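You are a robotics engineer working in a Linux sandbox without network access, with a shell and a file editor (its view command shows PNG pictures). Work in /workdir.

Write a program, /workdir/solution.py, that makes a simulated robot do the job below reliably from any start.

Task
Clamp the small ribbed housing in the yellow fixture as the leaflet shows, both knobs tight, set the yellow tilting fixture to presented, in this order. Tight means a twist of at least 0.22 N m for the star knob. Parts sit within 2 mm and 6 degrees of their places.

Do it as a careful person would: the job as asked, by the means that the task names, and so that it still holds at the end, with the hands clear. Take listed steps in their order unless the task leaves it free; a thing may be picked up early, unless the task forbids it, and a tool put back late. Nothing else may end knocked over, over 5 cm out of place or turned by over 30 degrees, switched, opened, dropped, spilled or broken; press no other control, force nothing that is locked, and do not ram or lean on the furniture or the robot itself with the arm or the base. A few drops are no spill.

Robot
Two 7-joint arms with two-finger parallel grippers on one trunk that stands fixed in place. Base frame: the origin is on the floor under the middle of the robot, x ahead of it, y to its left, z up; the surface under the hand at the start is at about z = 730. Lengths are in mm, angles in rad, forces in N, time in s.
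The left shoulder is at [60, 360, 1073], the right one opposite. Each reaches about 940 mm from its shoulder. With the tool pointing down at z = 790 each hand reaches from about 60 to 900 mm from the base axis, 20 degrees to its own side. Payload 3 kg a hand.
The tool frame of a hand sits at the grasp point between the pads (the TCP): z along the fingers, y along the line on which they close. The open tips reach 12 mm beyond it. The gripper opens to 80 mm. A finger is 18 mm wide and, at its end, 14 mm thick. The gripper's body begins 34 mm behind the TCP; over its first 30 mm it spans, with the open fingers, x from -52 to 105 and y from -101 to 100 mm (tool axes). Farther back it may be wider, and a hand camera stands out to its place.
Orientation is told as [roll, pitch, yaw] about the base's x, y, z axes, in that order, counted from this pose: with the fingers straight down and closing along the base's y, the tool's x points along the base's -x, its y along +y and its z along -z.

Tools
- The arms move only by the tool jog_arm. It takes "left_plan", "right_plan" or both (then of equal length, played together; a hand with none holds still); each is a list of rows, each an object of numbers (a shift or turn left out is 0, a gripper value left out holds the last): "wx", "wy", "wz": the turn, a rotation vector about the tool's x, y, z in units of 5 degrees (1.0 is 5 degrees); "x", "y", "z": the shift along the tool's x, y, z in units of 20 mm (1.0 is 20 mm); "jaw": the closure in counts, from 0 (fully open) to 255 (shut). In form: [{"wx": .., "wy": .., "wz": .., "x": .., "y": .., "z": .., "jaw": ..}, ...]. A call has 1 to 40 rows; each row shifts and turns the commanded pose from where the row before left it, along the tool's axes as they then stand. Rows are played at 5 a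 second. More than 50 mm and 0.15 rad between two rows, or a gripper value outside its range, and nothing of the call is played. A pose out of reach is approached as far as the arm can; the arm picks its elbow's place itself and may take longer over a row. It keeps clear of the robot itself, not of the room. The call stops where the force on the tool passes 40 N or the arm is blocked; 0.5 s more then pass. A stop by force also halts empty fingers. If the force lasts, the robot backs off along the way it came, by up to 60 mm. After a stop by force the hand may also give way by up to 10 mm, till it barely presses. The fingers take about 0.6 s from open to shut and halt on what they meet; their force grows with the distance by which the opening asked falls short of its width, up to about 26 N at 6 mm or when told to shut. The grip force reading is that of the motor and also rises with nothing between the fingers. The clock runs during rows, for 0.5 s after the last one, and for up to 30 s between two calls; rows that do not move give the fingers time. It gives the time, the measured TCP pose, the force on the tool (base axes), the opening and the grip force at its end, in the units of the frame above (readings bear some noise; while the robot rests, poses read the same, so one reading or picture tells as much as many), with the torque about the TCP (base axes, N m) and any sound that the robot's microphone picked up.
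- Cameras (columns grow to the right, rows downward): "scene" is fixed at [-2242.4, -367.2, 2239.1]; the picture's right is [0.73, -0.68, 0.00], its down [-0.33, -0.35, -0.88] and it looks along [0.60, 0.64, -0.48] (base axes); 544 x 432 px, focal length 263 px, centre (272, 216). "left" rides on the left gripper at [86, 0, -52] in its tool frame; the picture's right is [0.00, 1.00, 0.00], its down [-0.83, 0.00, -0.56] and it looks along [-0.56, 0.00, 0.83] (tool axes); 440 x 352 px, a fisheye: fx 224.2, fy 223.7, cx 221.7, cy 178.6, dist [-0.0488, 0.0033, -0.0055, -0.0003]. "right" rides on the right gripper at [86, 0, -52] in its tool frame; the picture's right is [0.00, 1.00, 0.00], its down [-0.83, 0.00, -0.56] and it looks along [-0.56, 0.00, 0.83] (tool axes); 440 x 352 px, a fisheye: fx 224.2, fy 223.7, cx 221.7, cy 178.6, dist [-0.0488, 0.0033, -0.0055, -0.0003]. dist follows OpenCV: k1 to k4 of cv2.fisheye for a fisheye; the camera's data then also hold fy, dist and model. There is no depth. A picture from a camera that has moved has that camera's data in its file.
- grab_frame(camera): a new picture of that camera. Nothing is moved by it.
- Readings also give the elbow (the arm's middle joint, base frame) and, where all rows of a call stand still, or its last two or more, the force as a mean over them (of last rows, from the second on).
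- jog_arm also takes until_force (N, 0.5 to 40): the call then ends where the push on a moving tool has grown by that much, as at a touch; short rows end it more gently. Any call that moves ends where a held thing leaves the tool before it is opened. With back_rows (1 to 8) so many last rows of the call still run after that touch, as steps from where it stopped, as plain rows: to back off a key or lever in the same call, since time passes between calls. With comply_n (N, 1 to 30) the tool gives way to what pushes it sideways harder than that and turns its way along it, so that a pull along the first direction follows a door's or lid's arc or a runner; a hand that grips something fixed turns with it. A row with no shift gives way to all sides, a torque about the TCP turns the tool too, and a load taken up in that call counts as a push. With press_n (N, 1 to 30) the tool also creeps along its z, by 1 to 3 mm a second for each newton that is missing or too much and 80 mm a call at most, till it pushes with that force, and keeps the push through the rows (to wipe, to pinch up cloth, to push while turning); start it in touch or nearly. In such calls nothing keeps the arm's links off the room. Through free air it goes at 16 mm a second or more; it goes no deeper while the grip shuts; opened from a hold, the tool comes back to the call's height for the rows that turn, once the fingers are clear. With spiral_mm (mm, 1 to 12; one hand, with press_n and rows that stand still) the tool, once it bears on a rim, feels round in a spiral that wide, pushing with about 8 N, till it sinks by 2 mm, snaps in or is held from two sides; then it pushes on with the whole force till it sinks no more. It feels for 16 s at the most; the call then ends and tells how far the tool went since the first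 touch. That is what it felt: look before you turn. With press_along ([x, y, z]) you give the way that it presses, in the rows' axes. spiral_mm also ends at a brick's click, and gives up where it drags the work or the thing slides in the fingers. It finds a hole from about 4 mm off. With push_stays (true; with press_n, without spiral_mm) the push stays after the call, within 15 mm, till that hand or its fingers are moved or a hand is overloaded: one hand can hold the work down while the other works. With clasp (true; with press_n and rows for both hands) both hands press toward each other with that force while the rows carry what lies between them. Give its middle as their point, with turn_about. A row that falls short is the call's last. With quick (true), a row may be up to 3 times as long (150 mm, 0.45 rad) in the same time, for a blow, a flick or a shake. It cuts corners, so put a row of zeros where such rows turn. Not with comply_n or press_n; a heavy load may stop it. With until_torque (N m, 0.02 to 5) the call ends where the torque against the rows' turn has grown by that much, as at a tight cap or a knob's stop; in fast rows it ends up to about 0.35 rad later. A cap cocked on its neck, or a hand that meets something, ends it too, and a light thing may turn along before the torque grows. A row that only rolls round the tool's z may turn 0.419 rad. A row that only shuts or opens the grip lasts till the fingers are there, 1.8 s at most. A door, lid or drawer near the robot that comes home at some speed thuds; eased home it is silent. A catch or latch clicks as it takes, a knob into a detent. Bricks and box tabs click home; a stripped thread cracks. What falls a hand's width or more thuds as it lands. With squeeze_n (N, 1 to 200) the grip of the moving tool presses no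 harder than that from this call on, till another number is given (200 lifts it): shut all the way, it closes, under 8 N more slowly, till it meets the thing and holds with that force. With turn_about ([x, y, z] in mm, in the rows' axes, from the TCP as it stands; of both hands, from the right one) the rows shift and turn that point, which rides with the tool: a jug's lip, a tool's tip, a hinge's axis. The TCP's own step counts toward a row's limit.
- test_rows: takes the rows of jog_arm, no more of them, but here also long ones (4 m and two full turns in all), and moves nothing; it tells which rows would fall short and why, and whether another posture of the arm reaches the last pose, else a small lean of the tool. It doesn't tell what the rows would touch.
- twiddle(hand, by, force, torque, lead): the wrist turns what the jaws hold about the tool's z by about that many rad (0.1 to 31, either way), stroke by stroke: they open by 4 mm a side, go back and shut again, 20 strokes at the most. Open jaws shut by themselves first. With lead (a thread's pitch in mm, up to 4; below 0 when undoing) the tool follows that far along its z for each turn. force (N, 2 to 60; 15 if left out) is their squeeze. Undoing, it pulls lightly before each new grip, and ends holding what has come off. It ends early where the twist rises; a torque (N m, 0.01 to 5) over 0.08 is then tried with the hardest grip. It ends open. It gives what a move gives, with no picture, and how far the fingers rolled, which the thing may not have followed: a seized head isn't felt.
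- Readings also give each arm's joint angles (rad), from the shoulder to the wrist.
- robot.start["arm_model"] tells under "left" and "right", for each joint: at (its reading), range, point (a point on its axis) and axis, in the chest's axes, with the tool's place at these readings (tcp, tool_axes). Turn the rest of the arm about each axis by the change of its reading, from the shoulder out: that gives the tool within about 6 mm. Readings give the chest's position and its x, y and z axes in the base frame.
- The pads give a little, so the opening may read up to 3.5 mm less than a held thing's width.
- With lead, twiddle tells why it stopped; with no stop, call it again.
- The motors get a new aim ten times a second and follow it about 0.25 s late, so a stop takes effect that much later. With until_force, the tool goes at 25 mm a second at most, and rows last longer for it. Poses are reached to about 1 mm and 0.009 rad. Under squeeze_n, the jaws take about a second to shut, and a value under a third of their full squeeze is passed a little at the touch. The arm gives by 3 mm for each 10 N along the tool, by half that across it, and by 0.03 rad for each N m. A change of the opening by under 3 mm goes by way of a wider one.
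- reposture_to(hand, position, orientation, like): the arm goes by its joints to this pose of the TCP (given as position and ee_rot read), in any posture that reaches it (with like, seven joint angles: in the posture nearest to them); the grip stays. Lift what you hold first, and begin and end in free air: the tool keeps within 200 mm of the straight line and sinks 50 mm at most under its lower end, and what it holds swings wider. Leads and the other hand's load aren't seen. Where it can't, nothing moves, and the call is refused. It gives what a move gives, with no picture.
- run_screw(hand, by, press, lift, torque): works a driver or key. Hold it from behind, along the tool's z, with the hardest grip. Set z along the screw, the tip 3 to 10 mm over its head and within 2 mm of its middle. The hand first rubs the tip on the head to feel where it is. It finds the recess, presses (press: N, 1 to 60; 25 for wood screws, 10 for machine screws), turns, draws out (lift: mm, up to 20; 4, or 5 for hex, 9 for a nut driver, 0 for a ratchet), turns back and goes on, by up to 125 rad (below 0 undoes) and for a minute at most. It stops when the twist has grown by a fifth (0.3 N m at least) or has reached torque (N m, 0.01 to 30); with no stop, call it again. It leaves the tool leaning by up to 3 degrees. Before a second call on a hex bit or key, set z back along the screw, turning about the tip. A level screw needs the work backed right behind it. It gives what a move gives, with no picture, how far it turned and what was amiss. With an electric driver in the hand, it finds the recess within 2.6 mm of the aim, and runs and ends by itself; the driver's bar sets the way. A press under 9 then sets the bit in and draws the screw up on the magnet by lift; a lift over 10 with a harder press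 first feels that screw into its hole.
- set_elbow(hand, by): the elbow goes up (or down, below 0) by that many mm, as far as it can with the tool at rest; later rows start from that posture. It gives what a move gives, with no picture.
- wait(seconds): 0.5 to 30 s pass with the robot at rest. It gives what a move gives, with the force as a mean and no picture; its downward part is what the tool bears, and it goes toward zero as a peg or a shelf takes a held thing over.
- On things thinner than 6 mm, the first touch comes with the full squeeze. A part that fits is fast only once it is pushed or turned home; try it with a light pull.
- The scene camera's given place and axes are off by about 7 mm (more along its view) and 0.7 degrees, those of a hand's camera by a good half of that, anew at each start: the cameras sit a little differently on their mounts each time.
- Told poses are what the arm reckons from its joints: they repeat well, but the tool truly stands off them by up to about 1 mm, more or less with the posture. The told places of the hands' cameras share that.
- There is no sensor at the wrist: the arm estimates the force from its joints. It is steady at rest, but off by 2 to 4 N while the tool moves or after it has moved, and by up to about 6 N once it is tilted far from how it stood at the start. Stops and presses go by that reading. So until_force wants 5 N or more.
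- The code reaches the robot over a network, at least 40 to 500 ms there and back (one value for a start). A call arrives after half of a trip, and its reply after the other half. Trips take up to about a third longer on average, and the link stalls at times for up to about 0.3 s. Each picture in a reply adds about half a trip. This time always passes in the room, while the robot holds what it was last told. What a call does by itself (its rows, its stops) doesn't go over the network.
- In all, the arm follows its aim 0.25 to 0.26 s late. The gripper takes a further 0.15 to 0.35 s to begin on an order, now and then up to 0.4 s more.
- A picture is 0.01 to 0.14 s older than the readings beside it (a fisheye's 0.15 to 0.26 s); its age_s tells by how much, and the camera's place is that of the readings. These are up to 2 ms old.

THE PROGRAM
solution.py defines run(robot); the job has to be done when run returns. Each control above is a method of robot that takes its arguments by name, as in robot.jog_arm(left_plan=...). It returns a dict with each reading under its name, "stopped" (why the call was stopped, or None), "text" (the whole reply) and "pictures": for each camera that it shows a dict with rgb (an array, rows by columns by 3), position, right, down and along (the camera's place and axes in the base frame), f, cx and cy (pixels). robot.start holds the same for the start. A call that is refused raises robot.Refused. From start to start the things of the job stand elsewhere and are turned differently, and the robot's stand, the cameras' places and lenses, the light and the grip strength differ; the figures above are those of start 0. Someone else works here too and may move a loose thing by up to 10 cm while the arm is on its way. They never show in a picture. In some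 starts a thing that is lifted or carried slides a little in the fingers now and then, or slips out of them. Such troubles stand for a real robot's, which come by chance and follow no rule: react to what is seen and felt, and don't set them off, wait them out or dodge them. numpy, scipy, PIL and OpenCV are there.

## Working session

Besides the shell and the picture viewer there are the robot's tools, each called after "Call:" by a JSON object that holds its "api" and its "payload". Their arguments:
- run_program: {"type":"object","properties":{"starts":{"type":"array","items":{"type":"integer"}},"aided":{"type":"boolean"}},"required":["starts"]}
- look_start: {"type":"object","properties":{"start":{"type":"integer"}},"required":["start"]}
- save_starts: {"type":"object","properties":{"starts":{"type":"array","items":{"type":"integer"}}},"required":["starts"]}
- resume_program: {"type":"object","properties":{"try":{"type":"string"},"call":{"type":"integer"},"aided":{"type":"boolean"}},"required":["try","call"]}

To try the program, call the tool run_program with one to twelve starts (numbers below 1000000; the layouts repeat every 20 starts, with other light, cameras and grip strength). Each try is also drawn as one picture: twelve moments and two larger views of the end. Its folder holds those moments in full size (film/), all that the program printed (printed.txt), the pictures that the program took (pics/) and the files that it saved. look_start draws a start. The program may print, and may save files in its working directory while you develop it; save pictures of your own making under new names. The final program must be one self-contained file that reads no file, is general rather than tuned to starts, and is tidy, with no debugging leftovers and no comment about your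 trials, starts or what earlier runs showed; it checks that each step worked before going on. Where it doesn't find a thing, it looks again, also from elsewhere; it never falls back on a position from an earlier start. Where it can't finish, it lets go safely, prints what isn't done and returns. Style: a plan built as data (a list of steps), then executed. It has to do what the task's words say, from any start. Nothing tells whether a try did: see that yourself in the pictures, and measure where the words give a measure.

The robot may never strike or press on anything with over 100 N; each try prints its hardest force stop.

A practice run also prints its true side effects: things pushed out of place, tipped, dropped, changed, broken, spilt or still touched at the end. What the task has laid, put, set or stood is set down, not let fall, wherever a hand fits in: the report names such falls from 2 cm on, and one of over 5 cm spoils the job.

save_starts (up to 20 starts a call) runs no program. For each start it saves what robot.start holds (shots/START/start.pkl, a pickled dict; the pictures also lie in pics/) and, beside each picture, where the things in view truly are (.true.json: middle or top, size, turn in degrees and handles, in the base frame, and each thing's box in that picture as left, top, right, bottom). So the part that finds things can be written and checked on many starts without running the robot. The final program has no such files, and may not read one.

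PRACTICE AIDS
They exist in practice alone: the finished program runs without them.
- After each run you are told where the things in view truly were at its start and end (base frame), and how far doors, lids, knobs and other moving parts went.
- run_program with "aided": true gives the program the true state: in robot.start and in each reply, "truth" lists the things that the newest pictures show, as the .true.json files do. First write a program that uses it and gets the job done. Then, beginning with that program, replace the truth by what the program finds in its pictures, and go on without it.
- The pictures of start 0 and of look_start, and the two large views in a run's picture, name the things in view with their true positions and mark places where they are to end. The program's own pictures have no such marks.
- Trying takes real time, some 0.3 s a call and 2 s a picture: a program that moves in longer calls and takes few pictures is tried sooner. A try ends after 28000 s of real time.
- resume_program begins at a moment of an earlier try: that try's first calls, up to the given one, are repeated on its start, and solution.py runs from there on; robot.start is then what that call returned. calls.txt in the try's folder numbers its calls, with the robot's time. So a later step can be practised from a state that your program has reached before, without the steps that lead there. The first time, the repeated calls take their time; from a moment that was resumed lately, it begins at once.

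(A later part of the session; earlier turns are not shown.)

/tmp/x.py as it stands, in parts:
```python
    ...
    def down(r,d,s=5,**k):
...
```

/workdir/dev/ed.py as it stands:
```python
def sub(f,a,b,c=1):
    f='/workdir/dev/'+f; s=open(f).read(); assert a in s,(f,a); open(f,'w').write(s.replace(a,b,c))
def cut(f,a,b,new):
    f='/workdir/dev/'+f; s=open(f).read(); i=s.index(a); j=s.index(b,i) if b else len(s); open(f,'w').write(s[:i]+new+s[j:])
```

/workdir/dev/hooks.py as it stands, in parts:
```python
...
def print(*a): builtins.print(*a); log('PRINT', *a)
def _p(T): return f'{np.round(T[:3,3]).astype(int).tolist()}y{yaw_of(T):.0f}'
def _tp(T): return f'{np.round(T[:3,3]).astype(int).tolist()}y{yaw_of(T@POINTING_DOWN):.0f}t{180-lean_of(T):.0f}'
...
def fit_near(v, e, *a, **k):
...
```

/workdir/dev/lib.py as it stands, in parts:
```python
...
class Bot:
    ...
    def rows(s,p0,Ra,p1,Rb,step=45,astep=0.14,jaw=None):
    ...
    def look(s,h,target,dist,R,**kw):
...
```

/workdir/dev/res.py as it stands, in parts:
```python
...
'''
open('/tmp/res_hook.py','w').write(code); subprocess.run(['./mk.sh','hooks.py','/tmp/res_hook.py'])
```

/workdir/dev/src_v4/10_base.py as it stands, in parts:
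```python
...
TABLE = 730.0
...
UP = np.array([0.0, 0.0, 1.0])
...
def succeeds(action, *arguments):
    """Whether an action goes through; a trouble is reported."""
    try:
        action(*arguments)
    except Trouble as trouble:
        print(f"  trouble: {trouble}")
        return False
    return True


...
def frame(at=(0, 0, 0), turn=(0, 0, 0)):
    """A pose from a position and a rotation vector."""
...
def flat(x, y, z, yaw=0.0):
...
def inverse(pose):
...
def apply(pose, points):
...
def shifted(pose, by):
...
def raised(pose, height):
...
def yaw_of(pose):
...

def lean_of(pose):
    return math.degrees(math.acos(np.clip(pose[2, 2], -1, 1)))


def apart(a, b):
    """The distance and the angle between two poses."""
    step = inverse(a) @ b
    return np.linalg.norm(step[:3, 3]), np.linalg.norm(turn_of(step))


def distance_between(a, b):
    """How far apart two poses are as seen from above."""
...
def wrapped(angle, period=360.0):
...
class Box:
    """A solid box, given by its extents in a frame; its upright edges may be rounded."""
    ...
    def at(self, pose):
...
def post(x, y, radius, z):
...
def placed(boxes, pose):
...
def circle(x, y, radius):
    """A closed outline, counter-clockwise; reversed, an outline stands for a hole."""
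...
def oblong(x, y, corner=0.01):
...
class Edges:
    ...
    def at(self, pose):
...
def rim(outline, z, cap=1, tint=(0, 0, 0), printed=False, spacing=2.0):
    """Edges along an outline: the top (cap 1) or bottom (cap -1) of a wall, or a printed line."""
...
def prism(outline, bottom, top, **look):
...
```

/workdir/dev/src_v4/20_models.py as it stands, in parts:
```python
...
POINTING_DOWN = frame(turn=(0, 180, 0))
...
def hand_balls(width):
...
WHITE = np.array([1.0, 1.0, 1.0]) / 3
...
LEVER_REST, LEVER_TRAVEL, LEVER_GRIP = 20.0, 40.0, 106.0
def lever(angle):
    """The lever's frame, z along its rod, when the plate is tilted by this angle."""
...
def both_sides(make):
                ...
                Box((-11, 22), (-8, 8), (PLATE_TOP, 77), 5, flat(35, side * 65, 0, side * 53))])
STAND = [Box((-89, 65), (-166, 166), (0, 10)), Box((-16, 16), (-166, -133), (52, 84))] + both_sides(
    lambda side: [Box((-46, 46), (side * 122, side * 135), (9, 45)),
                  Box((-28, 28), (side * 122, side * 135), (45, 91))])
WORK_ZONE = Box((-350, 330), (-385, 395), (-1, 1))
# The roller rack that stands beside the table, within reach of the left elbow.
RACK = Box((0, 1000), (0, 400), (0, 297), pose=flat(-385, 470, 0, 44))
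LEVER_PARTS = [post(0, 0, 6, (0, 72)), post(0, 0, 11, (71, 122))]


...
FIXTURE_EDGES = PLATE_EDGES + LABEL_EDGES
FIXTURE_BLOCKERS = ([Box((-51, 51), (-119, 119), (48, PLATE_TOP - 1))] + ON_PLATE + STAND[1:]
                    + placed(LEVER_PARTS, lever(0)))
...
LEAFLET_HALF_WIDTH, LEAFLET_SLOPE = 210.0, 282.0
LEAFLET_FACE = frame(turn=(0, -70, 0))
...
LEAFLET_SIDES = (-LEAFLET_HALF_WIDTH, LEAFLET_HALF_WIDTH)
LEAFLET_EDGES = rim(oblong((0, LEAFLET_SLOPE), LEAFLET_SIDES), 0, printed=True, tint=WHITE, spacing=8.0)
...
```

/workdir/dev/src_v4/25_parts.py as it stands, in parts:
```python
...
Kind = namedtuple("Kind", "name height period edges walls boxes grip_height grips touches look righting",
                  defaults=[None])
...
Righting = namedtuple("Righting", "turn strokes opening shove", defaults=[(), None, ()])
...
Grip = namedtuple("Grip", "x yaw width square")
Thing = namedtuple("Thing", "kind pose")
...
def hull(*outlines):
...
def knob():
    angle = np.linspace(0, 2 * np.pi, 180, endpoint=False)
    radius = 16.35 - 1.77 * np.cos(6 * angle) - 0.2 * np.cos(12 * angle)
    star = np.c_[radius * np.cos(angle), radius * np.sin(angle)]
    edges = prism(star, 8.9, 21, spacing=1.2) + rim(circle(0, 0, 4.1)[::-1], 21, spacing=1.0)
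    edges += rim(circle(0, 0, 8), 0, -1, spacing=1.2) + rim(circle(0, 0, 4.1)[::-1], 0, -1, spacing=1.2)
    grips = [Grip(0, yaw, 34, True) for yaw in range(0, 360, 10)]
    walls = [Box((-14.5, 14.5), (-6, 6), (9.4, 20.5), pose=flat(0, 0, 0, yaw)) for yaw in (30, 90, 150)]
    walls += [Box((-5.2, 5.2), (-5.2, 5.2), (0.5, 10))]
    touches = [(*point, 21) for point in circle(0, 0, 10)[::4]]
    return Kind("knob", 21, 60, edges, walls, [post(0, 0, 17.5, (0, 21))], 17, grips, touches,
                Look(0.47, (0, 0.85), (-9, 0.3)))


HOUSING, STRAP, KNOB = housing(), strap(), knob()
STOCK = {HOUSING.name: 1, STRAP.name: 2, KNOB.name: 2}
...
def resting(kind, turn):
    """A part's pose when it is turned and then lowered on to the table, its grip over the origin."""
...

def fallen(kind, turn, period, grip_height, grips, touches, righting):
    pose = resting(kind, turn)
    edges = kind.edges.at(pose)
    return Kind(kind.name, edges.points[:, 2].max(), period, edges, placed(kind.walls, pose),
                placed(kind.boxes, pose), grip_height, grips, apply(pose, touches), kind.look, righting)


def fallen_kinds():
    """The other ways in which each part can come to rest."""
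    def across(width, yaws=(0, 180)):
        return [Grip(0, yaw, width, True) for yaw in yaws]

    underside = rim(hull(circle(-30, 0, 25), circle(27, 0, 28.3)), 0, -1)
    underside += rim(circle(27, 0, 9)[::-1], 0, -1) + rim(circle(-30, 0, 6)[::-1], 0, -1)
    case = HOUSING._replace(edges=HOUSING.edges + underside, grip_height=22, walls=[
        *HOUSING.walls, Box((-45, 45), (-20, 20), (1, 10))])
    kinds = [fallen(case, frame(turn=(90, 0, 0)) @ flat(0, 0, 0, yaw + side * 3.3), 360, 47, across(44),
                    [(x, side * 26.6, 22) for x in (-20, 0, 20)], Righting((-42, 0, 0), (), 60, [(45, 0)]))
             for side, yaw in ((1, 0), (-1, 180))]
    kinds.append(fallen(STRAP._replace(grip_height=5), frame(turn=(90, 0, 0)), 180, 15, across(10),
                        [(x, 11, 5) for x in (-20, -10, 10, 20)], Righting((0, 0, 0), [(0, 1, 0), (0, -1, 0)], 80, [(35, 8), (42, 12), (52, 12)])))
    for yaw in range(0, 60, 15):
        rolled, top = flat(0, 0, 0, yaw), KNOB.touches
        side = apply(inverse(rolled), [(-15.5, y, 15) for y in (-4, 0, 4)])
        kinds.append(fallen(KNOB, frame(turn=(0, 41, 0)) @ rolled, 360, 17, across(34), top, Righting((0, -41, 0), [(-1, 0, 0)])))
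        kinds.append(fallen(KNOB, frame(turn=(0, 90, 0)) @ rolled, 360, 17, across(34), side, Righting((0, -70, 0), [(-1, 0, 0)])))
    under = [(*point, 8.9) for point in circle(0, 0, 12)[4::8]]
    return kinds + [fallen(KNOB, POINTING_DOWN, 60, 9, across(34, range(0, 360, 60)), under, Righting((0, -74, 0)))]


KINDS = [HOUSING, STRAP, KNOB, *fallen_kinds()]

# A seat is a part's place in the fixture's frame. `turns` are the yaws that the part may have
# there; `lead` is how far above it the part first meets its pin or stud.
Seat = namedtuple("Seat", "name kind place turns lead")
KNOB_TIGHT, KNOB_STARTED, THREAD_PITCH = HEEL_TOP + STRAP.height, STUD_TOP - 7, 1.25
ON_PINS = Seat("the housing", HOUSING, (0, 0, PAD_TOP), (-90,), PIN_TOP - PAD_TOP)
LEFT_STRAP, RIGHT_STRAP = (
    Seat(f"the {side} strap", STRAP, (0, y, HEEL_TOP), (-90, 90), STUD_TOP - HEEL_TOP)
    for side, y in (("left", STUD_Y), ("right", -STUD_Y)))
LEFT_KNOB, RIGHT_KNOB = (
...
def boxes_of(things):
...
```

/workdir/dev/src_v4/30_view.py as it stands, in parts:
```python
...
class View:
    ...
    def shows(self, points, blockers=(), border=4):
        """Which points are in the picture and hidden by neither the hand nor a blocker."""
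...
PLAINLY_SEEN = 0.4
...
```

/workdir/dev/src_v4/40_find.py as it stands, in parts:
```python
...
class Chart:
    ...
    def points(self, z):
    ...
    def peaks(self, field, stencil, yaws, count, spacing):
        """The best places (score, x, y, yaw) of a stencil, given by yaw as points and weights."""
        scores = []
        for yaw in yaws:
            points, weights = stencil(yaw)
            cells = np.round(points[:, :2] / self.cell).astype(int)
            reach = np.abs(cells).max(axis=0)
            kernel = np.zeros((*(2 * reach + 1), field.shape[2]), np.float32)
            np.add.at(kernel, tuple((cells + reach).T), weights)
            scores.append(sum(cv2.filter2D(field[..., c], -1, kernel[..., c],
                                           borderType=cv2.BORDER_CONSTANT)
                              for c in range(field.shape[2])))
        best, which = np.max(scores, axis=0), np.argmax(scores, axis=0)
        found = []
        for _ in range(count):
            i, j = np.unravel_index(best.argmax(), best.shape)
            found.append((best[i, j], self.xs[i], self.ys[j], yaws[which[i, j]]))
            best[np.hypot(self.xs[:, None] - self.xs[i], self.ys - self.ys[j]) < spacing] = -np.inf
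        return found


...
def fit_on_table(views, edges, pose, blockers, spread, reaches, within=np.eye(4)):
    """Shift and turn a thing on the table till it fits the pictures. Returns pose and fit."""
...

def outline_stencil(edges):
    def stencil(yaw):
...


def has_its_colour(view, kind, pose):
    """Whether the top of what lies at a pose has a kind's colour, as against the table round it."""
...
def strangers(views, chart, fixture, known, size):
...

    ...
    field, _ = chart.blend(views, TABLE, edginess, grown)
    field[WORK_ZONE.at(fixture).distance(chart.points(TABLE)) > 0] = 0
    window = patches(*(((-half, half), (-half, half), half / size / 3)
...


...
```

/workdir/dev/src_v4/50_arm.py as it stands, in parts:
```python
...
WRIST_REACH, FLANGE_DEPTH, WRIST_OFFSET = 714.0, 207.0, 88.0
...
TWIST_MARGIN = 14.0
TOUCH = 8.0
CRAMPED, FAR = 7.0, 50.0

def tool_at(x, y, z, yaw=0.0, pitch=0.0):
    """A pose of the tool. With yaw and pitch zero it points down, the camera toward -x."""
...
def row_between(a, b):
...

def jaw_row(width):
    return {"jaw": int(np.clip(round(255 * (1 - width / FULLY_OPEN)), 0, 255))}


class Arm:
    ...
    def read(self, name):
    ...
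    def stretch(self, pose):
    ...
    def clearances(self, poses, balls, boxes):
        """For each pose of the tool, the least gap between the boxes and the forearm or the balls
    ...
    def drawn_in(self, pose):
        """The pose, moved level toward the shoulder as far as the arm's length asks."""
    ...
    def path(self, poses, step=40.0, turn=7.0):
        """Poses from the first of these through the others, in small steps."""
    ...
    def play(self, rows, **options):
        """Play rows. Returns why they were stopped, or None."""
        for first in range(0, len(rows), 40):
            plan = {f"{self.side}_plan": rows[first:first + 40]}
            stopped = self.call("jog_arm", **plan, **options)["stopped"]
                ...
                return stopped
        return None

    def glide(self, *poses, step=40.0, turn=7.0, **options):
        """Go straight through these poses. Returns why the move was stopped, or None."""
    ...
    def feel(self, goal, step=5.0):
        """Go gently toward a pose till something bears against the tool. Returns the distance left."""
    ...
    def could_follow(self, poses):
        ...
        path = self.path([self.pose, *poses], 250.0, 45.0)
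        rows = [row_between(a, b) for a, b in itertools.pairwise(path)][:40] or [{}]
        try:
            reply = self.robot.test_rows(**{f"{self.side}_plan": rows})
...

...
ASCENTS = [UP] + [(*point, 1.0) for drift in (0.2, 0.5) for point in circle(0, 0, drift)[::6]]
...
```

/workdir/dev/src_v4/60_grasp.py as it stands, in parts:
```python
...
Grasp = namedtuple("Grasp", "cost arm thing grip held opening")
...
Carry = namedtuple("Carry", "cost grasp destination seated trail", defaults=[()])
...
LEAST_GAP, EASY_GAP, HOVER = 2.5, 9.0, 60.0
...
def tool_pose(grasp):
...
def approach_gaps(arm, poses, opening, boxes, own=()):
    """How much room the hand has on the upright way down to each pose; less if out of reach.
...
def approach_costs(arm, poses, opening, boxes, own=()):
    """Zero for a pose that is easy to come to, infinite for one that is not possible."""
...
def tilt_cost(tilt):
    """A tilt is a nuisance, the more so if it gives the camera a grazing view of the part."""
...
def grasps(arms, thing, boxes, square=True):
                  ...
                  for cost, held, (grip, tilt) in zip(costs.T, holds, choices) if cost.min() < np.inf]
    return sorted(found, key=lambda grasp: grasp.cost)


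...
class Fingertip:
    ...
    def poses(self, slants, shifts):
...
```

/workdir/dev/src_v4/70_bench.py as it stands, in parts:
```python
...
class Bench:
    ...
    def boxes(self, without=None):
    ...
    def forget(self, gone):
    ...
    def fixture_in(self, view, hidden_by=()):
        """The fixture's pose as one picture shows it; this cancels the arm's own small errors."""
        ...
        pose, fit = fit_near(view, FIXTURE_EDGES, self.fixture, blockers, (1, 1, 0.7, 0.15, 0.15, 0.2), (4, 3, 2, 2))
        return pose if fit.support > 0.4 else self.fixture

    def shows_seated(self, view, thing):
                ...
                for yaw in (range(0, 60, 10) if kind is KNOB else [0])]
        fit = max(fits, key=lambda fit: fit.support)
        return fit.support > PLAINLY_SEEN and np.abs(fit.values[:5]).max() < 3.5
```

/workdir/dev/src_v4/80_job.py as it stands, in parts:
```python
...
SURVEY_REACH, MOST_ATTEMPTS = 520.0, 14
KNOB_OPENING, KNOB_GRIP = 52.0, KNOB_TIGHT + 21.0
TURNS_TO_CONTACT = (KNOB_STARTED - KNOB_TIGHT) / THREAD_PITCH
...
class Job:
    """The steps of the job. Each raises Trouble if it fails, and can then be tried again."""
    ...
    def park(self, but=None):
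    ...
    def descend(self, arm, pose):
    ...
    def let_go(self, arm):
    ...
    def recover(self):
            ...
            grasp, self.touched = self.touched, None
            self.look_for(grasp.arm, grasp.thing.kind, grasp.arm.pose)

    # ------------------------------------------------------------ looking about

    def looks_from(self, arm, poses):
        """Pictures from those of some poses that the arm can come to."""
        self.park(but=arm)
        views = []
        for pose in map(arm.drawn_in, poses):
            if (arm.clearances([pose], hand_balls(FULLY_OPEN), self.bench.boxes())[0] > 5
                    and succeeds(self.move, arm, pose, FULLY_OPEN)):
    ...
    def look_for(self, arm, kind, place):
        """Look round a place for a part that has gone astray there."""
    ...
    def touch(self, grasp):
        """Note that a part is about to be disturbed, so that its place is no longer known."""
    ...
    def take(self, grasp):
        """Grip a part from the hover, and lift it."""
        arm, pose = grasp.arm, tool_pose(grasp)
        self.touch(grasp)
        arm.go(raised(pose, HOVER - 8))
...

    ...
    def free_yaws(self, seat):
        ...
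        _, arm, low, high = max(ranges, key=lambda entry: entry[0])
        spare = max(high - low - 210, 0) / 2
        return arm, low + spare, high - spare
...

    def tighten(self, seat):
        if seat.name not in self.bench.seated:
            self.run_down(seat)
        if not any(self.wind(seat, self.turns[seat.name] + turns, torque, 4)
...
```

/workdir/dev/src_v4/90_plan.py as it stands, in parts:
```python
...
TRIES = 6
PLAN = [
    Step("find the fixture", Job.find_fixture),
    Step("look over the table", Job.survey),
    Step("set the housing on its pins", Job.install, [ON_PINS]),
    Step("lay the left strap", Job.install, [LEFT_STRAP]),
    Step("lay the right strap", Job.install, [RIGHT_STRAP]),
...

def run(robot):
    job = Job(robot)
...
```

```bash
cd /workdir; sed -n '/\[263 470s\]/,/\[303 547s\]/p' runs/044_start36/log.txt | cut -c1-170 | head -40; for f in runs/03[5-9]*/log.txt runs/044*/log.txt; do grep -B3 "trouble: .*slipped" $f | grep -E "stop |grip " | tail -4 | sed "s#^#${f:5:12} #" | cut -c1-130; done
```

```text
[263 470s]   wind False turns 5.30 (5.3, 0.35, 20) 
[263 470s] install the right knob
[263 470s]   easiest_carry knob2 [837, -72, 730]y40 right [836, -60, 768]y-161t26 None open 0 -> drag [857, -107, 730]y40 cost 18.9 (8.4)
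[263 470s] approach 
[268 486s]   grip right 0.0 23.0
[273 498s]   elbow right [ 371.  -297.2 1152. ] -> [ 369.9 -297.  1151.9] [0.1  1.09 0.38] rack [711. 710.]
[275 500s]   pic 39 approach right [836, -60, 828]y-161t26
[275 500s]   notice k[838, -74, 730]y40 
[275 500s] drag 
[276 503s]   feel left 0.0 
[277 505s]   stop right  the force on the tool changed by as much as was a [835.0, -62.0, 764.0] F [-0.7  0.9  0.3] T [-0.32  0.18 -0.02] w 0.0
[278 507s]   stop right  the force on the tool changed by as much as was a [837.0, -62.0, 763.0] F [-0.9  0.7  0.8] T [-0.29  0.26 -0.08] w 0.0
[278 507s]   feel left 5.2 
[279 510s]   TEXT the right wrist leant on something, up to 9 N
[280 512s]   TEXT the right wrist leant on something, up to 6 N
[280 512s] look_for 
[288 526s]   pic 40 look_for right [739, -128, 939]y-0t20
[292 531s]   pic 41 look_for right [741, -139, 1030]y60t20
[292 531s] examine 
[292 531s]   strangers [[849.0, -1.0], [853.0, 35.0], [883.0, 11.0]] 
[296 536s]   pic 42 examine right [783, -31, 869]y0t0
[303 547s]   pic 43 examine right [782, -31, 870]y160t0
035_start51/ [119 188s]   stop left  the held thing left the tool; the [852.0, 348.0, 803.0] F [1.1 2.  3.3] T [ 0.01  0.   -0.1 ]
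036_start60/ [111 195s]   stop left  the held thing left the tool; the [580.0, 357.0, 804.0] F [ 0.2 -1.   0.7] T [0.27 0.05 0.17]
039_start115 [97 172s]   stop left  the held thing left the tool; the commanded pose  [735.0, 312.0, 883.0] F [-0.8  0.5 -1.8] T [
039_start136 [67 114s]   grip left 21.6 19.8
039_start136 [68 116s]   stop left  the held thing left the tool; the commanded pose  [779.0, 297.0, 805.0] F [-1.3  0.7 -1. ] T [
039_start136 [94 153s]   stop left  the held thing left the tool; the commanded pose  [779.0, 295.0, 804.0] F [ 0.  -0.1 -0.2] T [
039_start62/ [163 275s]   grip right 32.8 31.5
039_start62/ [164 278s]   stop right  the held thing left the tool; the commanded pose  [499.0, -61.0, 812.0] F [-1.4 -0.8 -2.3] T
039_start65/ [138 214s]   stop right  the held thing left the tool; the commanded pose  [532.0, -123.0, 812.0] F [-0.3 -0.8 -0.3] 
039_start65/ [169 263s]   stop right  the held thing left the tool; the commanded pose  [742.0, -248.0, 953.0] F [1.1 0.1 0.1] T [
039_start65/ [358 631s]   grip right 32.8 23.2
039_start65/ [359 633s]   stop right  the held thing left the tool; the commanded pose  [403.0, -30.0, 811.0] F [ 0.1 -1.1 -0.2] T
039_start92/ [233 414s]   stop right  the held thing left the tool; the commanded pose  [679.0, -348.0, 753.0] F [-0.4 -0.4  0.4] 
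039_start92/ [260 453s]   grip right 33.0 23.9
039_start92/ [261 454s]   stop right  the held thing left the tool; the commanded pose  [795.0, -154.0, 812.0] F [-0.4  0.1  0.5] 
044_start135 [261 440s]   stop right  the held thing left the tool; the commanded pose  [799.0, -188.0, 812.0] F [ 0.8  0.3 -0.3] 
044_start176 [48 90s]   grip right 54.1 40.8
044_start176 [49 92s]   stop right  the held thing left the tool; the commanded pose  [501.0, 149.0, 828.0] F [-0.6 -1.5 -0.2] T [
044_start176 [192 334s]   grip left 21.3 41.0
044_start176 [195 338s]   stop left  the held thing left the tool; the commanded pose  [842.0, 106.0, 807.0] F [ 1.1 -0.8  1. ] T 
044_start33/ [105 182s]   grip left 21.3 41.8
044_start33/ [106 185s]   stop left  the held thing left the tool; the commanded pose  [351.0, 125.0, 804.0] F [-0.3  2.1  1.2] T 
044_start34/ [146 240s]   grip left 21.4 37.8
044_start34/ [147 242s]   stop left  the held thing left the tool; the commanded pose  [436.0, 4.0, 805.0] F [-1.5  0.1  0.2] T [ 
044_start34/ [187 307s]   stop left  the held thing left the tool; the commanded pose  [513.0, 4.0, 858.0] F [ 1.  -0.8  0.1] T [0
```

View /workdir/runs/044_start36/film.png

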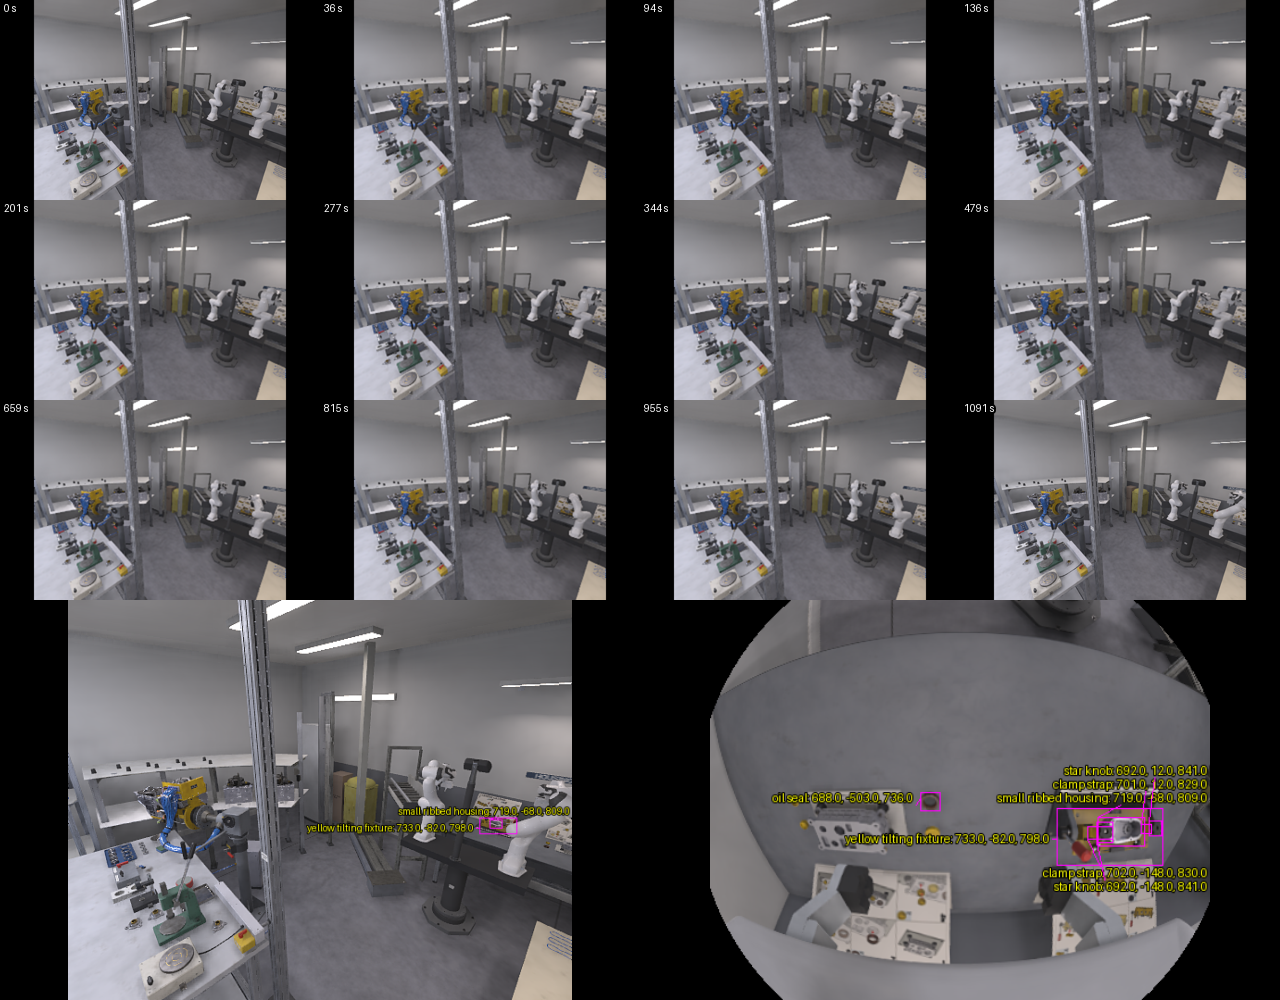

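```bash
cd /workdir/dev; python -m pyflakes --version 2>&1 | head -1; python -m black --version 2>&1 | head -1; awk 'length>100{print FILENAME":"FNR": "$0}' src/*.py; cat src/*.py > /tmp/all.py; python - <<'E'
import ast,re
s=open('/tmp/all.py').read(); t=ast.parse(s)
names=set()
for n in ast.walk(t):
    if isinstance(n,(ast.FunctionDef,ast.ClassDef)): names.add(n.name)
for n in t.body:
    if isinstance(n,ast.Assign):
        for x in ast.walk(n.targets[0]):
            if isinstance(x,ast.Name): names.add(x.id)
print([n for n in names if len(re.findall(r'\b'+n+r'\b',s))<2])
print([a for a in set(re.findall(r'self\.(\w+)',s)) if len(re.findall(r'\.'+a+r'\b',s))<2])
E
```

```text
python3.13: No module named pyflakes
python3.13: No module named black
src/20_models.py:91: LABEL_EDGES = rim(oblong((-84.2, -63.4), (-155.6, 155.6)), 10.4, printed=True, tint=WHITE, spacing=5.0)
src/20_models.py:108: LEAFLET_EDGES = rim(oblong((0, LEAFLET_SLOPE), LEAFLET_SIDES), 0, printed=True, tint=WHITE, spacing=8.0)
src/25_parts.py:6: Kind = namedtuple("Kind", "name height period edges walls boxes grip_height grips touches look righting",
src/25_parts.py:12: # The least score of a kind's outline; the ranges of its brightness and yellowness against the table.
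src/25_parts.py:65:     return Kind("strap", 10, 180, edges, walls, [Box((-30, 30), (-11, 11), (0, 10), 4)], 9, grips, touches,
src/25_parts.py:74:     edges += rim(circle(0, 0, 8), 0, -1, spacing=1.2) + rim(circle(0, 0, 4.1)[::-1], 0, -1, spacing=1.2)
src/25_parts.py:76:     walls = [Box((-14.5, 14.5), (-6, 6), (9.4, 20.5), pose=flat(0, 0, 0, yaw)) for yaw in (30, 90, 150)]
src/25_parts.py:92:     """A part's pose when it is turned and then lowered on to the table, its grip over the origin."""
src/25_parts.py:101:                 placed(kind.boxes, pose), grip_height, grips, apply(pose, touches), kind.look, righting)
src/25_parts.py:113:     kinds = [fallen(case, frame(turn=(90, 0, 0)) @ flat(0, 0, 0, yaw + side * 3.3), 360, 47, across(44),
src/25_parts.py:114:                     [(x, side * 26.6, 22) for x in (-20, 0, 20)], Righting((-42, 0, 0), (), 60, [(45, 0)]))
src/25_parts.py:117:                         [(x, 11, 5) for x in (-20, -10, 10, 20)], Righting((0, 0, 0), [(0, 1, 0), (0, -1, 0)], 80, [(35, 8), (42, 12), (52, 12)])))
src/25_parts.py:121:         kinds.append(fallen(KNOB, frame(turn=(0, 41, 0)) @ rolled, 360, 17, across(34), top, Righting((0, -41, 0), [(-1, 0, 0)])))
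src/25_parts.py:122:         kinds.append(fallen(KNOB, frame(turn=(0, 90, 0)) @ rolled, 360, 17, across(34), side, Righting((0, -70, 0), [(-1, 0, 0)])))
src/25_parts.py:124:     return kinds + [fallen(KNOB, POINTING_DOWN, 60, 9, across(34, range(0, 360, 60)), under, Righting((0, -74, 0)))]
src/30_view.py:61:         cap, wall = np.sum(edges.cap * toward, axis=1) > 0.1, np.sum(edges.wall * toward, axis=1) > 0
src/40_find.py:115:     table = np.median(field[seen & (np.linalg.norm(chart.points(TABLE) - fixture[:3, 3], axis=-1) < 280)])
src/40_find.py:123:         pose, fit = fit_on_table(views, LEAFLET_EDGES, flat(x, y, TABLE, yaw), blockers, (10, 20, 2),
src/40_find.py:156:         showing = [view for view in views if view.shows(raised(pose, kind.height)[None, :3, 3], blockers)[0]]
src/40_find.py:176:     return [np.array([x, y, TABLE]) for score, x, y, _ in chart.peaks(field, window, [0], 3, 2 * size)
src/40_find.py:206:             if fit.support > PLAINLY_SEEN and any(has_its_colour(view, kind, pose) for view in views):
src/50_arm.py:62:         return flange + WRIST_OFFSET * inward, middle + wrapped(np.degrees(np.arctan2(b, a)) - middle)
src/50_arm.py:164:         stopped = self.play([row_between(a, b) for a, b in itertools.pairwise(path)] + [{}], **options)
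src/50_arm.py:183:         """Go gently toward a pose till something bears against the tool. Returns the distance left."""
src/50_arm.py:186:             if not self.glide(goal, step=step, until_force=TOUCH) or apart(before, self.pose)[0] < 2:
src/50_arm.py:191:         """Lower a held part over its pin or stud; if it lands on the tip, feel round for the hole."""
src/50_arm.py:194:             self.play([{}] * 3, press_n=TOUCH, spiral_mm=4, press_along=(-self.pose[2, :3]).tolist())
src/50_arm.py:271:         tops = [arm.drawn_in(shifted(pose, height * np.array(way))) for way in ascents] if height > 0 else [pose]
src/50_arm.py:277:     for (ascents, margin), z in itertools.product(((ASCENTS[:1], 12), (ASCENTS, 12), (ASCENTS, 5)), heights):
src/60_grasp.py:64:         costs = np.array([approach_costs(arm, thing.pose @ inverse(holds), opening, boxes, boxes_of([thing]))
src/60_grasp.py:66:         found += [Grasp(cost.min() + tilt_cost(tilt), arm, thing, grip, held, openings[cost.argmin()])
src/60_grasp.py:67:                   for cost, held, (grip, tilt) in zip(costs.T, holds, choices) if cost.min() < np.inf]
src/60_grasp.py:85:             found.append(Carry(grasp.cost + costs.min(), grasp, destinations[costs.argmin()], seated))
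src/60_grasp.py:164:         gaps[on_corner] = approach_gaps(self.arm, self.poses(slants[on_corner], shift), 0, self.boxes,
src/70_bench.py:25:         return STOCK[kind.name] - sum(thing.kind.name == kind.name for thing in self.seated.values())
src/70_bench.py:36:             return min((distance_between(thing.pose, other.pose) for other in others), default=np.inf)
src/70_bench.py:58:             if other.kind is thing.kind and distance_between(other.pose, thing.pose) < 12 and abs(turn) < 15:
src/70_bench.py:60:                 self.loose.append(Thing(other.kind, flat(*other.pose[:3, 3], yaw_of(thing.pose) + turn)))
src/70_bench.py:66:         blockers = placed(FIXTURE_BLOCKERS, self.fixture) + boxes_of([*self.seated.values(), *hidden_by])
src/70_bench.py:67:         pose, fit = fit_near(view, FIXTURE_EDGES, self.fixture, blockers, (1, 1, 0.7, 0.15, 0.15, 0.2), (4, 3, 2, 2))
src/70_bench.py:75:         fits = [fit_near(view, kind.edges, pose @ flat(0, 0, 0, yaw), blockers, (1, 1, 0.5, 1, 1, 4))[1]
src/80_job.py:80:         """After a trouble: set down what is held, let go of what is fixed, and see what is where."""
src/80_job.py:193:         """Hover over a part and look. Returns the grasp on it as seen, or None if the plan is stale."""
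src/80_job.py:202:             return grasp._replace(thing=thing) if distance_between(thing.pose, planned.pose) < 3 else None
src/80_job.py:206:         room = arm.clearances(arm.path([raised(pose, HOVER), pose], 15.0), hand_balls(grasp.opening),
src/80_job.py:240:             raise Trouble(f"the {arm.side} hand closed to {width:.0f} mm on the {grasp.thing.kind.name}")
src/80_job.py:267:             shifts = apply(flat(0, 0, 0, yaw_of(place)), [(0, y, z) for y, z in kind.righting.shove])
src/80_job.py:300:         """Carry the held part to its seat, slide it home, and let go; take it back if it sits badly."""
src/80_job.py:344:                     ranges.append((min(run[-1] - run[0], 210) - arm.stretch(middle) / 10, arm, run[0], run[-1]))
src/80_job.py:360:         self.descend(arm, shifted(pose, ((self.bench.fixture_in(arm.look()) - self.bench.fixture) @ over)[:3, 3]))
src/80_job.py:378:         """Screw a knob down till it nearly bears on its strap; put it on again if it has come off."""
src/80_job.py:399:             return fixture @ lever(angle) @ tool_at(0, 0, LEVER_GRIP, 0, lean) @ frame((0, 0, -back))
['lean_of', '__getitem__', '__len__', '__add__']
['drag', 'contrast', 'calibrate', 'insert', 'lay_aside', 'overviews', 'aim', 'approach', 'CORNERS', 'trace']
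```

```bash
cd /workdir/dev; cat > e11.py <<'E'
from ed import *
B,M,P,V,F,A,G,N,J,L=['src/'+n+'.py' for n in '10_base 20_models 25_parts 30_view 40_find 50_arm 60_grasp 70_bench 80_job 90_plan'.split()]
cut(B,'def lean_of(','def apart(','')
sub('hooks.py',"def _p(T):","def lean_of(pose): return math.degrees(math.acos(np.clip(pose[2, 2], -1, 1)))\ndef _p(T):")
sub(B,'''    """Whether an action goes through; a trouble is reported."""
    try:
        action(*arguments)
    except Trouble as trouble:''','''    """Whether an action goes through. A trouble, or a fit that breaks down, is reported."""
    try:
        action(*arguments)
    except (Trouble, ValueError, IndexError, cv2.error) as trouble:''')
sub(M,'''LABEL_EDGES = rim(oblong((-84.2, -63.4), (-155.6, 155.6)), 10.4, printed=True, tint=WHITE, spacing=5.0)''',
'''LABEL_EDGES = rim(oblong((-84.2, -63.4), (-155.6, 155.6)), 10.4,
                  printed=True, tint=WHITE, spacing=5.0)''')
sub(M,'''LEAFLET_EDGES = rim(oblong((0, LEAFLET_SLOPE), LEAFLET_SIDES), 0, printed=True, tint=WHITE, spacing=8.0)''',
'''LEAFLET_EDGES = rim(oblong((0, LEAFLET_SLOPE), LEAFLET_SIDES), 0,
                    printed=True, tint=WHITE, spacing=8.0)''')
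cut(M,'STAND = [','WORK_ZONE','''STAND = [Box((-89, 65), (-166, 166), (0, 10)), Box((-16, 16), (-166, -133), (52, 84))]
STAND += both_sides(lambda side: [Box((-46, 46), (side * 122, side * 135), (9, 45)),
                                  Box((-28, 28), (side * 122, side * 135), (45, 91))])
LEVER_PARTS = [post(0, 0, 6, (0, 72)), post(0, 0, 11, (71, 122))]
# This job's stretch of the table; what lies beyond it belongs to the next workplace.
''')
sub(M,'''pose=flat(-385, 470, 0, 44))
LEVER_PARTS = [post(0, 0, 6, (0, 72)), post(0, 0, 11, (71, 122))]
''','''pose=flat(-385, 470, 0, 44))
''')
sub(P,'''Kind = namedtuple("Kind", "name height period edges walls boxes grip_height grips touches look righting",
                  defaults=[None])''','''Kind = namedtuple(
    "Kind", "name height period edges walls boxes grip_height grips touches look righting",
    defaults=[None])''')
sub(P,"# The least score of a kind's outline; the ranges of its brightness and yellowness against the table.","# The least score of a kind's outline, and its brightness and yellowness against the table's.")
sub(P,'''    return Kind("strap", 10, 180, edges, walls, [Box((-30, 30), (-11, 11), (0, 10), 4)], 9, grips, touches,
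                Look''','''    boxes = [Box((-30, 30), (-11, 11), (0, 10), 4)]
    return Kind("strap", 10, 180, edges, walls, boxes, 9, grips, touches,
                Look''')
cut(P,'    edges = prism(star, 8.9','    walls += [Box((-5.2','''    hub, bore = circle(0, 0, 8), circle(0, 0, 4.1)[::-1]
    edges = prism(star, 8.9, 21, spacing=1.2) + rim(bore, 21, spacing=1.0)
    edges += rim(hub, 0, -1, spacing=1.2) + rim(bore, 0, -1, spacing=1.2)
    grips = [Grip(0, yaw, 34, True) for yaw in range(0, 360, 10)]
    walls = [Box((-14.5, 14.5), (-6, 6), (9.4, 20.5), pose=flat(0, 0, 0, yaw))
             for yaw in (30, 90, 150)]
''')
sub(P,"""A part's pose when it is turned and then lowered on to the table, its grip over the origin.""","""A part's pose when it is turned and lowered on to the table, its grip over the origin.""")
cut(P,'def fallen(kind','# A seat is','''def fallen(kind, turn, period, grip_height, grips, touches, righting):
    """The kind that a part becomes when it has fallen over by a turn."""
    pose = resting(kind, turn)
    edges = kind.edges.at(pose)
    return Kind(kind.name, edges.points[:, 2].max(), period, edges, placed(kind.walls, pose),
                placed(kind.boxes, pose), grip_height, grips, apply(pose, touches), kind.look,
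                righting)


def grips_across(width, yaws=(0, 180)):
    return [Grip(0, yaw, width, True) for yaw in yaws]


def fallen_housings():
    """On either side."""
    underside = rim(hull(circle(-30, 0, 25), circle(27, 0, 28.3)), 0, -1)
    underside += rim(circle(27, 0, 9)[::-1], 0, -1) + rim(circle(-30, 0, 6)[::-1], 0, -1)
    case = HOUSING._replace(edges=HOUSING.edges + underside, grip_height=22,
                            walls=[*HOUSING.walls, Box((-45, 45), (-20, 20), (1, 10))])
    righting = Righting((-42, 0, 0), (), 60, [(45, 0)])
    return [fallen(case, frame(turn=(90, 0, 0)) @ flat(0, 0, 0, yaw), 360, 47, grips_across(44),
                   [(x, side * 26.6, 22) for x in (-20, 0, 20)], righting)
            for side, yaw in ((1, 3.3), (-1, 176.7))]


def fallen_straps():
    """On a long edge."""
    righting = Righting((0, 0, 0), [(0, 1, 0), (0, -1, 0)], 80, [(35, 8), (42, 12), (52, 12)])
    return [fallen(STRAP._replace(grip_height=5), frame(turn=(90, 0, 0)), 180, 15, grips_across(10),
                   [(x, 11, 5) for x in (-20, -10, 10, 20)], righting)]


def fallen_knobs():
    """Leaning on the hub and the star, standing on the star's rim, or upside down."""
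    kinds = []
    for yaw in range(0, 60, 15):
        rolled = flat(0, 0, 0, yaw)
        side = apply(inverse(rolled), [(-15.5, y, 15) for y in (-4, 0, 4)])
        kinds += [fallen(KNOB, frame(turn=(0, lean, 0)) @ rolled, 360, 17, grips_across(34),
                         touches, Righting((0, back, 0), [(-1, 0, 0)]))
                  for lean, touches, back in ((41, KNOB.touches, -41), (90, side, -70))]
    under = [(*point, 8.9) for point in circle(0, 0, 12)[4::8]]
    return kinds + [fallen(KNOB, POINTING_DOWN, 60, 9, grips_across(34, range(0, 360, 60)),
                           under, Righting((0, -74, 0)))]


KINDS = [HOUSING, STRAP, KNOB, *fallen_housings(), *fallen_straps(), *fallen_knobs()]

''')
sub(V,'''        cap, wall = np.sum(edges.cap * toward, axis=1) > 0.1, np.sum(edges.wall * toward, axis=1) > 0
''','''        cap = np.sum(edges.cap * toward, axis=1) > 0.1
        wall = np.sum(edges.wall * toward, axis=1) > 0
''')
sub(F,'''    table = np.median(field[seen & (np.linalg.norm(chart.points(TABLE) - fixture[:3, 3], axis=-1) < 280)])
''','''    near = np.linalg.norm(chart.points(TABLE) - fixture[:3, 3], axis=-1) < 280
    table = np.median(field[seen & near])
''')
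cut(F,'''    found = []
    for score, x, y, yaw in chart.peaks(field, foot''','def outline_stencil','''    return [fit_on_table(views, LEAFLET_EDGES, flat(x, y, TABLE, yaw), blockers, (10, 20, 2),
                         (12, 9, 6, 4, 3), LEAFLET_FACE)[0]
            for score, x, y, yaw in chart.peaks(field, foot, np.arange(-30, 31, 2), 3, 1.8 * width)
            if score > 0.58]


''')
sub(F,'''        showing = [view for view in views if view.shows(raised(pose, kind.height)[None, :3, 3], blockers)[0]]
''','''        top = apply(pose, [kind.height * UP])
        showing = [view for view in views if view.shows(top, blockers)[0]]
''')
sub(F,'''    return [np.array([x, y, TABLE]) for score, x, y, _ in chart.peaks(field, window, [0], 3, 2 * size)
            if score > 0.05]''','''    return [np.array([x, y, TABLE])
            for score, x, y, _ in chart.peaks(field, window, [0], 3, 2 * size) if score > 0.05]''')
sub(F,'''            if fit.support > PLAINLY_SEEN and any(has_its_colour(view, kind, pose) for view in views):
''','''            coloured = any(has_its_colour(view, kind, pose) for view in views)
            if coloured and fit.support > PLAINLY_SEEN:
''')
sub(A,'''        return flange + WRIST_OFFSET * inward, middle + wrapped(np.degrees(np.arctan2(b, a)) - middle)
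''','''        twist = middle + wrapped(np.degrees(np.arctan2(b, a)) - middle)
        return flange + WRIST_OFFSET * inward, twist
''')
sub(A,'''        stopped = self.play([row_between(a, b) for a, b in itertools.pairwise(path)] + [{}], **options)
''','''        stopped = self.play(rows_along(path) + [{}], **options)
''')
sub(A,'''        rows = [row_between(a, b) for a, b in itertools.pairwise(path)][:40] or [{}]
''','''        rows = rows_along(path)[:MOST_ROWS] or [{}]
''')
sub(A,'''        for first in range(0, len(rows), 40):
            plan = {f"{self.side}_plan": rows[first:first + 40]}''','''        for first in range(0, len(rows), MOST_ROWS):
            plan = {f"{self.side}_plan": rows[first:first + MOST_ROWS]}''')
sub(A,'TOUCH = 8.0\n','MOST_ROWS = 40\nTOUCH = 8.0\n')
sub(A,'''def jaw_row(''','''def rows_along(path):
    return [row_between(a, b) for a, b in itertools.pairwise(path)]


def jaw_row(''')
sub(A,"Go gently toward a pose till something bears against the tool. Returns the distance left.","Go gently toward a pose till something bears on the tool. Returns the distance left.")
sub(A,'''            if not self.glide(goal, step=step, until_force=TOUCH) or apart(before, self.pose)[0] < 2:
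''','''            stopped = self.glide(goal, step=step, until_force=TOUCH)
            if not stopped or apart(before, self.pose)[0] < 2:
''')
sub(A,"Lower a held part over its pin or stud; if it lands on the tip, feel round for the hole.","Lower a held part over its pin or stud; if it lands on the tip, feel for the hole.")
sub(A,'''            self.play([{}] * 3, press_n=TOUCH, spiral_mm=4, press_along=(-self.pose[2, :3]).tolist())
''','''            down = (-self.pose[2, :3]).tolist()
            self.play([{}] * 3, press_n=TOUCH, spiral_mm=4, press_along=down)
''')
sub(A,'''        tops = [arm.drawn_in(shifted(pose, height * np.array(way))) for way in ascents] if height > 0 else [pose]
''','''        tops = [pose] if height <= 0 else [arm.drawn_in(shifted(pose, height * np.array(way)))
                                           for way in ascents]
''')
sub(A,'''    for (ascents, margin), z in itertools.product(((ASCENTS[:1], 12), (ASCENTS, 12), (ASCENTS, 5)), heights):
''','''    manners = ((ASCENTS[:1], 12), (ASCENTS, 12), (ASCENTS, 5))
    for (ascents, margin), z in itertools.product(manners, heights):
''')
cut(G,'        costs = np.array([approach_costs(arm, thing.pose','    return sorted(found, key=lambda grasp: grasp.cost)','''        poses = thing.pose @ inverse(holds)
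        wide, narrow = (approach_costs(arm, poses, opening, boxes, boxes_of([thing]))
                        for opening in openings)
        for costs, held, (grip, tilt) in zip(np.c_[wide, narrow + 0.7], holds, choices):
            if costs.min() < np.inf:
                found.append(Grasp(costs.min() + tilt_cost(tilt), arm, thing, grip, held,
                                   openings[costs.argmin()]))
''')
sub(G,'''            found.append(Carry(grasp.cost + costs.min(), grasp, destinations[costs.argmin()], seated))
''','''            destination = destinations[costs.argmin()]
            found.append(Carry(grasp.cost + costs.min(), grasp, destination, seated))
''')
sub(G,'''        gaps[on_corner] = approach_gaps(self.arm, self.poses(slants[on_corner], shift), 0, self.boxes,
                                        placed(boxes_of([self.thing]), frame(shift)))''','''        gaps[on_corner] = approach_gaps(self.arm, self.poses(slants[on_corner], shift), 0,
                                        self.boxes, placed(boxes_of([self.thing]), frame(shift)))''')
sub(N,'''        return STOCK[kind.name] - sum(thing.kind.name == kind.name for thing in self.seated.values())
''','''        return STOCK[kind.name] - sum(thing.kind is kind for thing in self.seated.values())
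''') if False else sub(N,'''        return STOCK[kind.name] - sum(thing.kind.name == kind.name for thing in self.seated.values())
''','''        seated = [thing.kind.name for thing in self.seated.values()]
        return STOCK[kind.name] - seated.count(kind.name)
''')
sub(N,'''            return min((distance_between(thing.pose, other.pose) for other in others), default=np.inf)
''','''            return min([np.inf] + [distance_between(thing.pose, other.pose) for other in others])
''')
cut(N,'            if other.kind is thing.kind and distance_between','        return None\n','''            near = distance_between(other.pose, thing.pose) < 12 and abs(turn) < 15
            if other.kind is thing.kind and near:
                self.forget(other)
                pose = flat(*other.pose[:3, 3], yaw_of(thing.pose) + turn)
                self.loose.append(Thing(other.kind, pose))
                return self.loose[-1]
''')
cut(N,'        blockers = placed(FIXTURE_BLOCKERS, self.fixture) + boxes_of([*','        return pose if fit.support','''        parts = [*self.seated.values(), *hidden_by]
        blockers = placed(FIXTURE_BLOCKERS, self.fixture) + boxes_of(parts)
        pose, fit = fit_near(view, FIXTURE_EDGES, self.fixture, blockers,
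                             (1, 1, 0.7, 0.15, 0.15, 0.2), (4, 3, 2, 2))
''')
cut(N,'        fits = [fit_near(view, kind.edges','        fit = max(fits','''        poses = [pose @ flat(0, 0, 0, yaw) for yaw in (range(0, 60, 10) if kind is KNOB else [0])]
        fits = [fit_near(view, kind.edges, one, blockers, (1, 1, 0.5, 1, 1, 4))[1] for one in poses]
''')
sub(J,"After a trouble: set down what is held, let go of what is fixed, and see what is where.","After a trouble: set down what is held, let go of what is fixed, and look round.")
sub(J,'''            self.look_for(grasp.arm, grasp.thing.kind, grasp.arm.pose)
''','''            self.look_for(grasp.arm, grasp.thing.kind, grasp.arm.pose)

    def give_up(self):
        """Lower what is still held on to whatever lies below it, and take the hands away."""
        if self.load:
            arm = self.load.arm
            arm.feel(raised(arm.pose, TABLE - arm.pose[2, 3]))
            self.let_go(arm)
        self.park()
''')
sub(J,"Hover over a part and look. Returns the grasp on it as seen, or None if the plan is stale.","Hover over a part and look. Returns the grasp on it as seen, or None to plan anew.")
sub(J,'''            return grasp._replace(thing=thing) if distance_between(thing.pose, planned.pose) < 3 else None
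''','''            unmoved = distance_between(thing.pose, planned.pose) < 3
            return grasp._replace(thing=thing) if unmoved else None
''')
sub(J,'''        room = arm.clearances(arm.path([raised(pose, HOVER), pose], 15.0), hand_balls(grasp.opening),
                              self.bench.boxes(without=thing))''','''        room = arm.clearances(arm.path([raised(pose, HOVER), pose], 15.0),
                              hand_balls(grasp.opening), self.bench.boxes(without=thing))''')
sub(J,'''        arm, pose = grasp.arm, tool_pose(grasp)
        self.touch(grasp)''','''        arm, pose, name = grasp.arm, tool_pose(grasp), grasp.thing.kind.name
        self.touch(grasp)''')
sub(J,'mm on the {grasp.thing.kind.name}")','mm on the {name}")')
sub(J,'''            shifts = apply(flat(0, 0, 0, yaw_of(place)), [(0, y, z) for y, z in kind.righting.shove])
''','''            shifts = apply(flat(0, 0, 0, yaw_of(place)), [(0, *yz) for yz in kind.righting.shove])
''')
sub(J,"Carry the held part to its seat, slide it home, and let go; take it back if it sits badly.","Carry the held part to its seat, slide it home and let go; retake it if it sits badly.")
sub(J,'''                    ranges.append((min(run[-1] - run[0], 210) - arm.stretch(middle) / 10, arm, run[0], run[-1]))
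''','''                    merit = min(run[-1] - run[0], LONGEST_STROKE) - arm.stretch(middle) / 10
                    ranges.append((merit, arm, run[0], run[-1]))
''')
sub(J,'spare = max(high - low - 210, 0) / 2','spare = max(high - low - LONGEST_STROKE, 0) / 2')
sub(J,'KNOB_OPENING, KNOB_GRIP = 52.0, KNOB_TIGHT + 21.0','KNOB_OPENING, KNOB_GRIP, LONGEST_STROKE = 52.0, KNOB_TIGHT + 21.0, 210.0')
sub(J,'''        self.descend(arm, shifted(pose, ((self.bench.fixture_in(arm.look()) - self.bench.fixture) @ over)[:3, 3]))
''','''        error = (self.bench.fixture_in(arm.look()) - self.bench.fixture) @ over
        self.descend(arm, shifted(pose, error[:3, 3]))
''')
sub(J,"Screw a knob down till it nearly bears on its strap; put it on again if it has come off.","Screw a knob down nearly to its strap; put it on again if it has come off.")
sub(J,'''    def tighten(self, seat):
''','''    def tighten(self, seat):
        """Turn a knob till it withstands the torque, and see that it has come down."""
''')
sub(J,'''            return fixture @ lever(angle) @ tool_at(0, 0, LEVER_GRIP, 0, lean) @ frame((0, 0, -back))
''','''            handle = fixture @ lever(angle)
            return handle @ tool_at(0, 0, LEVER_GRIP, 0, lean) @ frame((0, 0, -back))
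''')
cut(L,'def run(robot):','','''def carry_out(job, step):
    """Try a step till it works, putting things in order after each failure."""
    for _ in range(TRIES):
        if succeeds(step.action, job, *step.arguments):
            return True
        for _ in range(TRIES):
            if succeeds(job.recover):
                break
    return False


def run(robot):
    job = Job(robot)
    for number, step in enumerate(PLAN):
        if not carry_out(job, step):
            succeeds(job.give_up)
            print("Not done:", "; ".join(step.text for step in PLAN[number:]))
            return
    print("Done: the housing is clamped and the fixture is presented.")
''')
E
python e11.py && awk 'length>100{print FILENAME":"FNR": "$0}' src/*.py; cat mods.py lib.py | head -30; python - <<'E'
import glob,numpy as np
def load(d):
    g={}; exec(''.join(open(f).read() for f in sorted(glob.glob(d+'/*.py'))),g); return g
a,b=load('src_v4'),load('src')
print(len(a['KINDS']),len(b['KINDS']),[bool(np.allclose(x.edges.table,y.edges.table) and np.allclose(x.touches,y.touches) and x.righting==y.righting and x.grips==y.grips and x.period==y.period and x.grip_height==y.grip_height) for x,y in zip(a['KINDS'],b['KINDS'])])
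E
```

```text
import glob,pickle,sys,types,os
HERE=os.path.dirname(os.path.abspath(__file__))
def source(): return ''.join(open(f).read() for f in sorted(glob.glob(HERE+'/src/*.py')))
def inject(g):
    for f in sorted(glob.glob(HERE+'/src/*.py')): exec(compile(open(f).read(),f,'exec'),g)
def load(p): return pickle.load(open(p,'rb'))
import math, pickle
import numpy as np, cv2
from scipy.spatial.transform import Rotation as Rot
R0 = np.diag([-1.0, 1.0, -1.0])
CAM_AT = np.array([86.0, 0, -52.0])
CAM_AXES = np.array([[0,1,0],[-0.8267,0,-0.5628],[-0.5628,0,0.8267]]).T
def rot(rpy): return Rot.from_euler('xyz', rpy).as_matrix() @ R0
def rotd(r=0,p=0,y=0): return rot(np.radians([r,p,y]))
def unit(v):
    v=np.asarray(v,float); return v/np.linalg.norm(v)
class Bot:
    def __init__(s, robot):
        s.r=robot; s.last=dict(robot.start); s.cmd={h:s.pose(h) for h in ('left','right')}
    def upd(s, rep):
        s.last.update(rep); return rep
    def pose(s,h): return np.array(s.last[h+'_position'],float), rot(s.last[h+'_ee_rot'])
    def rows(s,p0,Ra,p1,Rb,step=45,astep=0.14,jaw=None):
        rv=Rot.from_matrix(Ra.T@Rb).as_rotvec()
        n=max(1,math.ceil(np.linalg.norm(p1-p0)/step),math.ceil(np.linalg.norm(rv)/astep))
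        out=[];R=Ra
        for i in range(n):
            d=R.T@(p1-p0)/n/20; w=np.degrees(rv/n)/5
            row=dict(x=d[0],y=d[1],z=d[2],wx=w[0],wy=w[1],wz=w[2])
            row={k:float(v) for k,v in row.items()}
15 15 [True, True, True, True, True, True, True, True, True, True, True, True, True, True, True]
```

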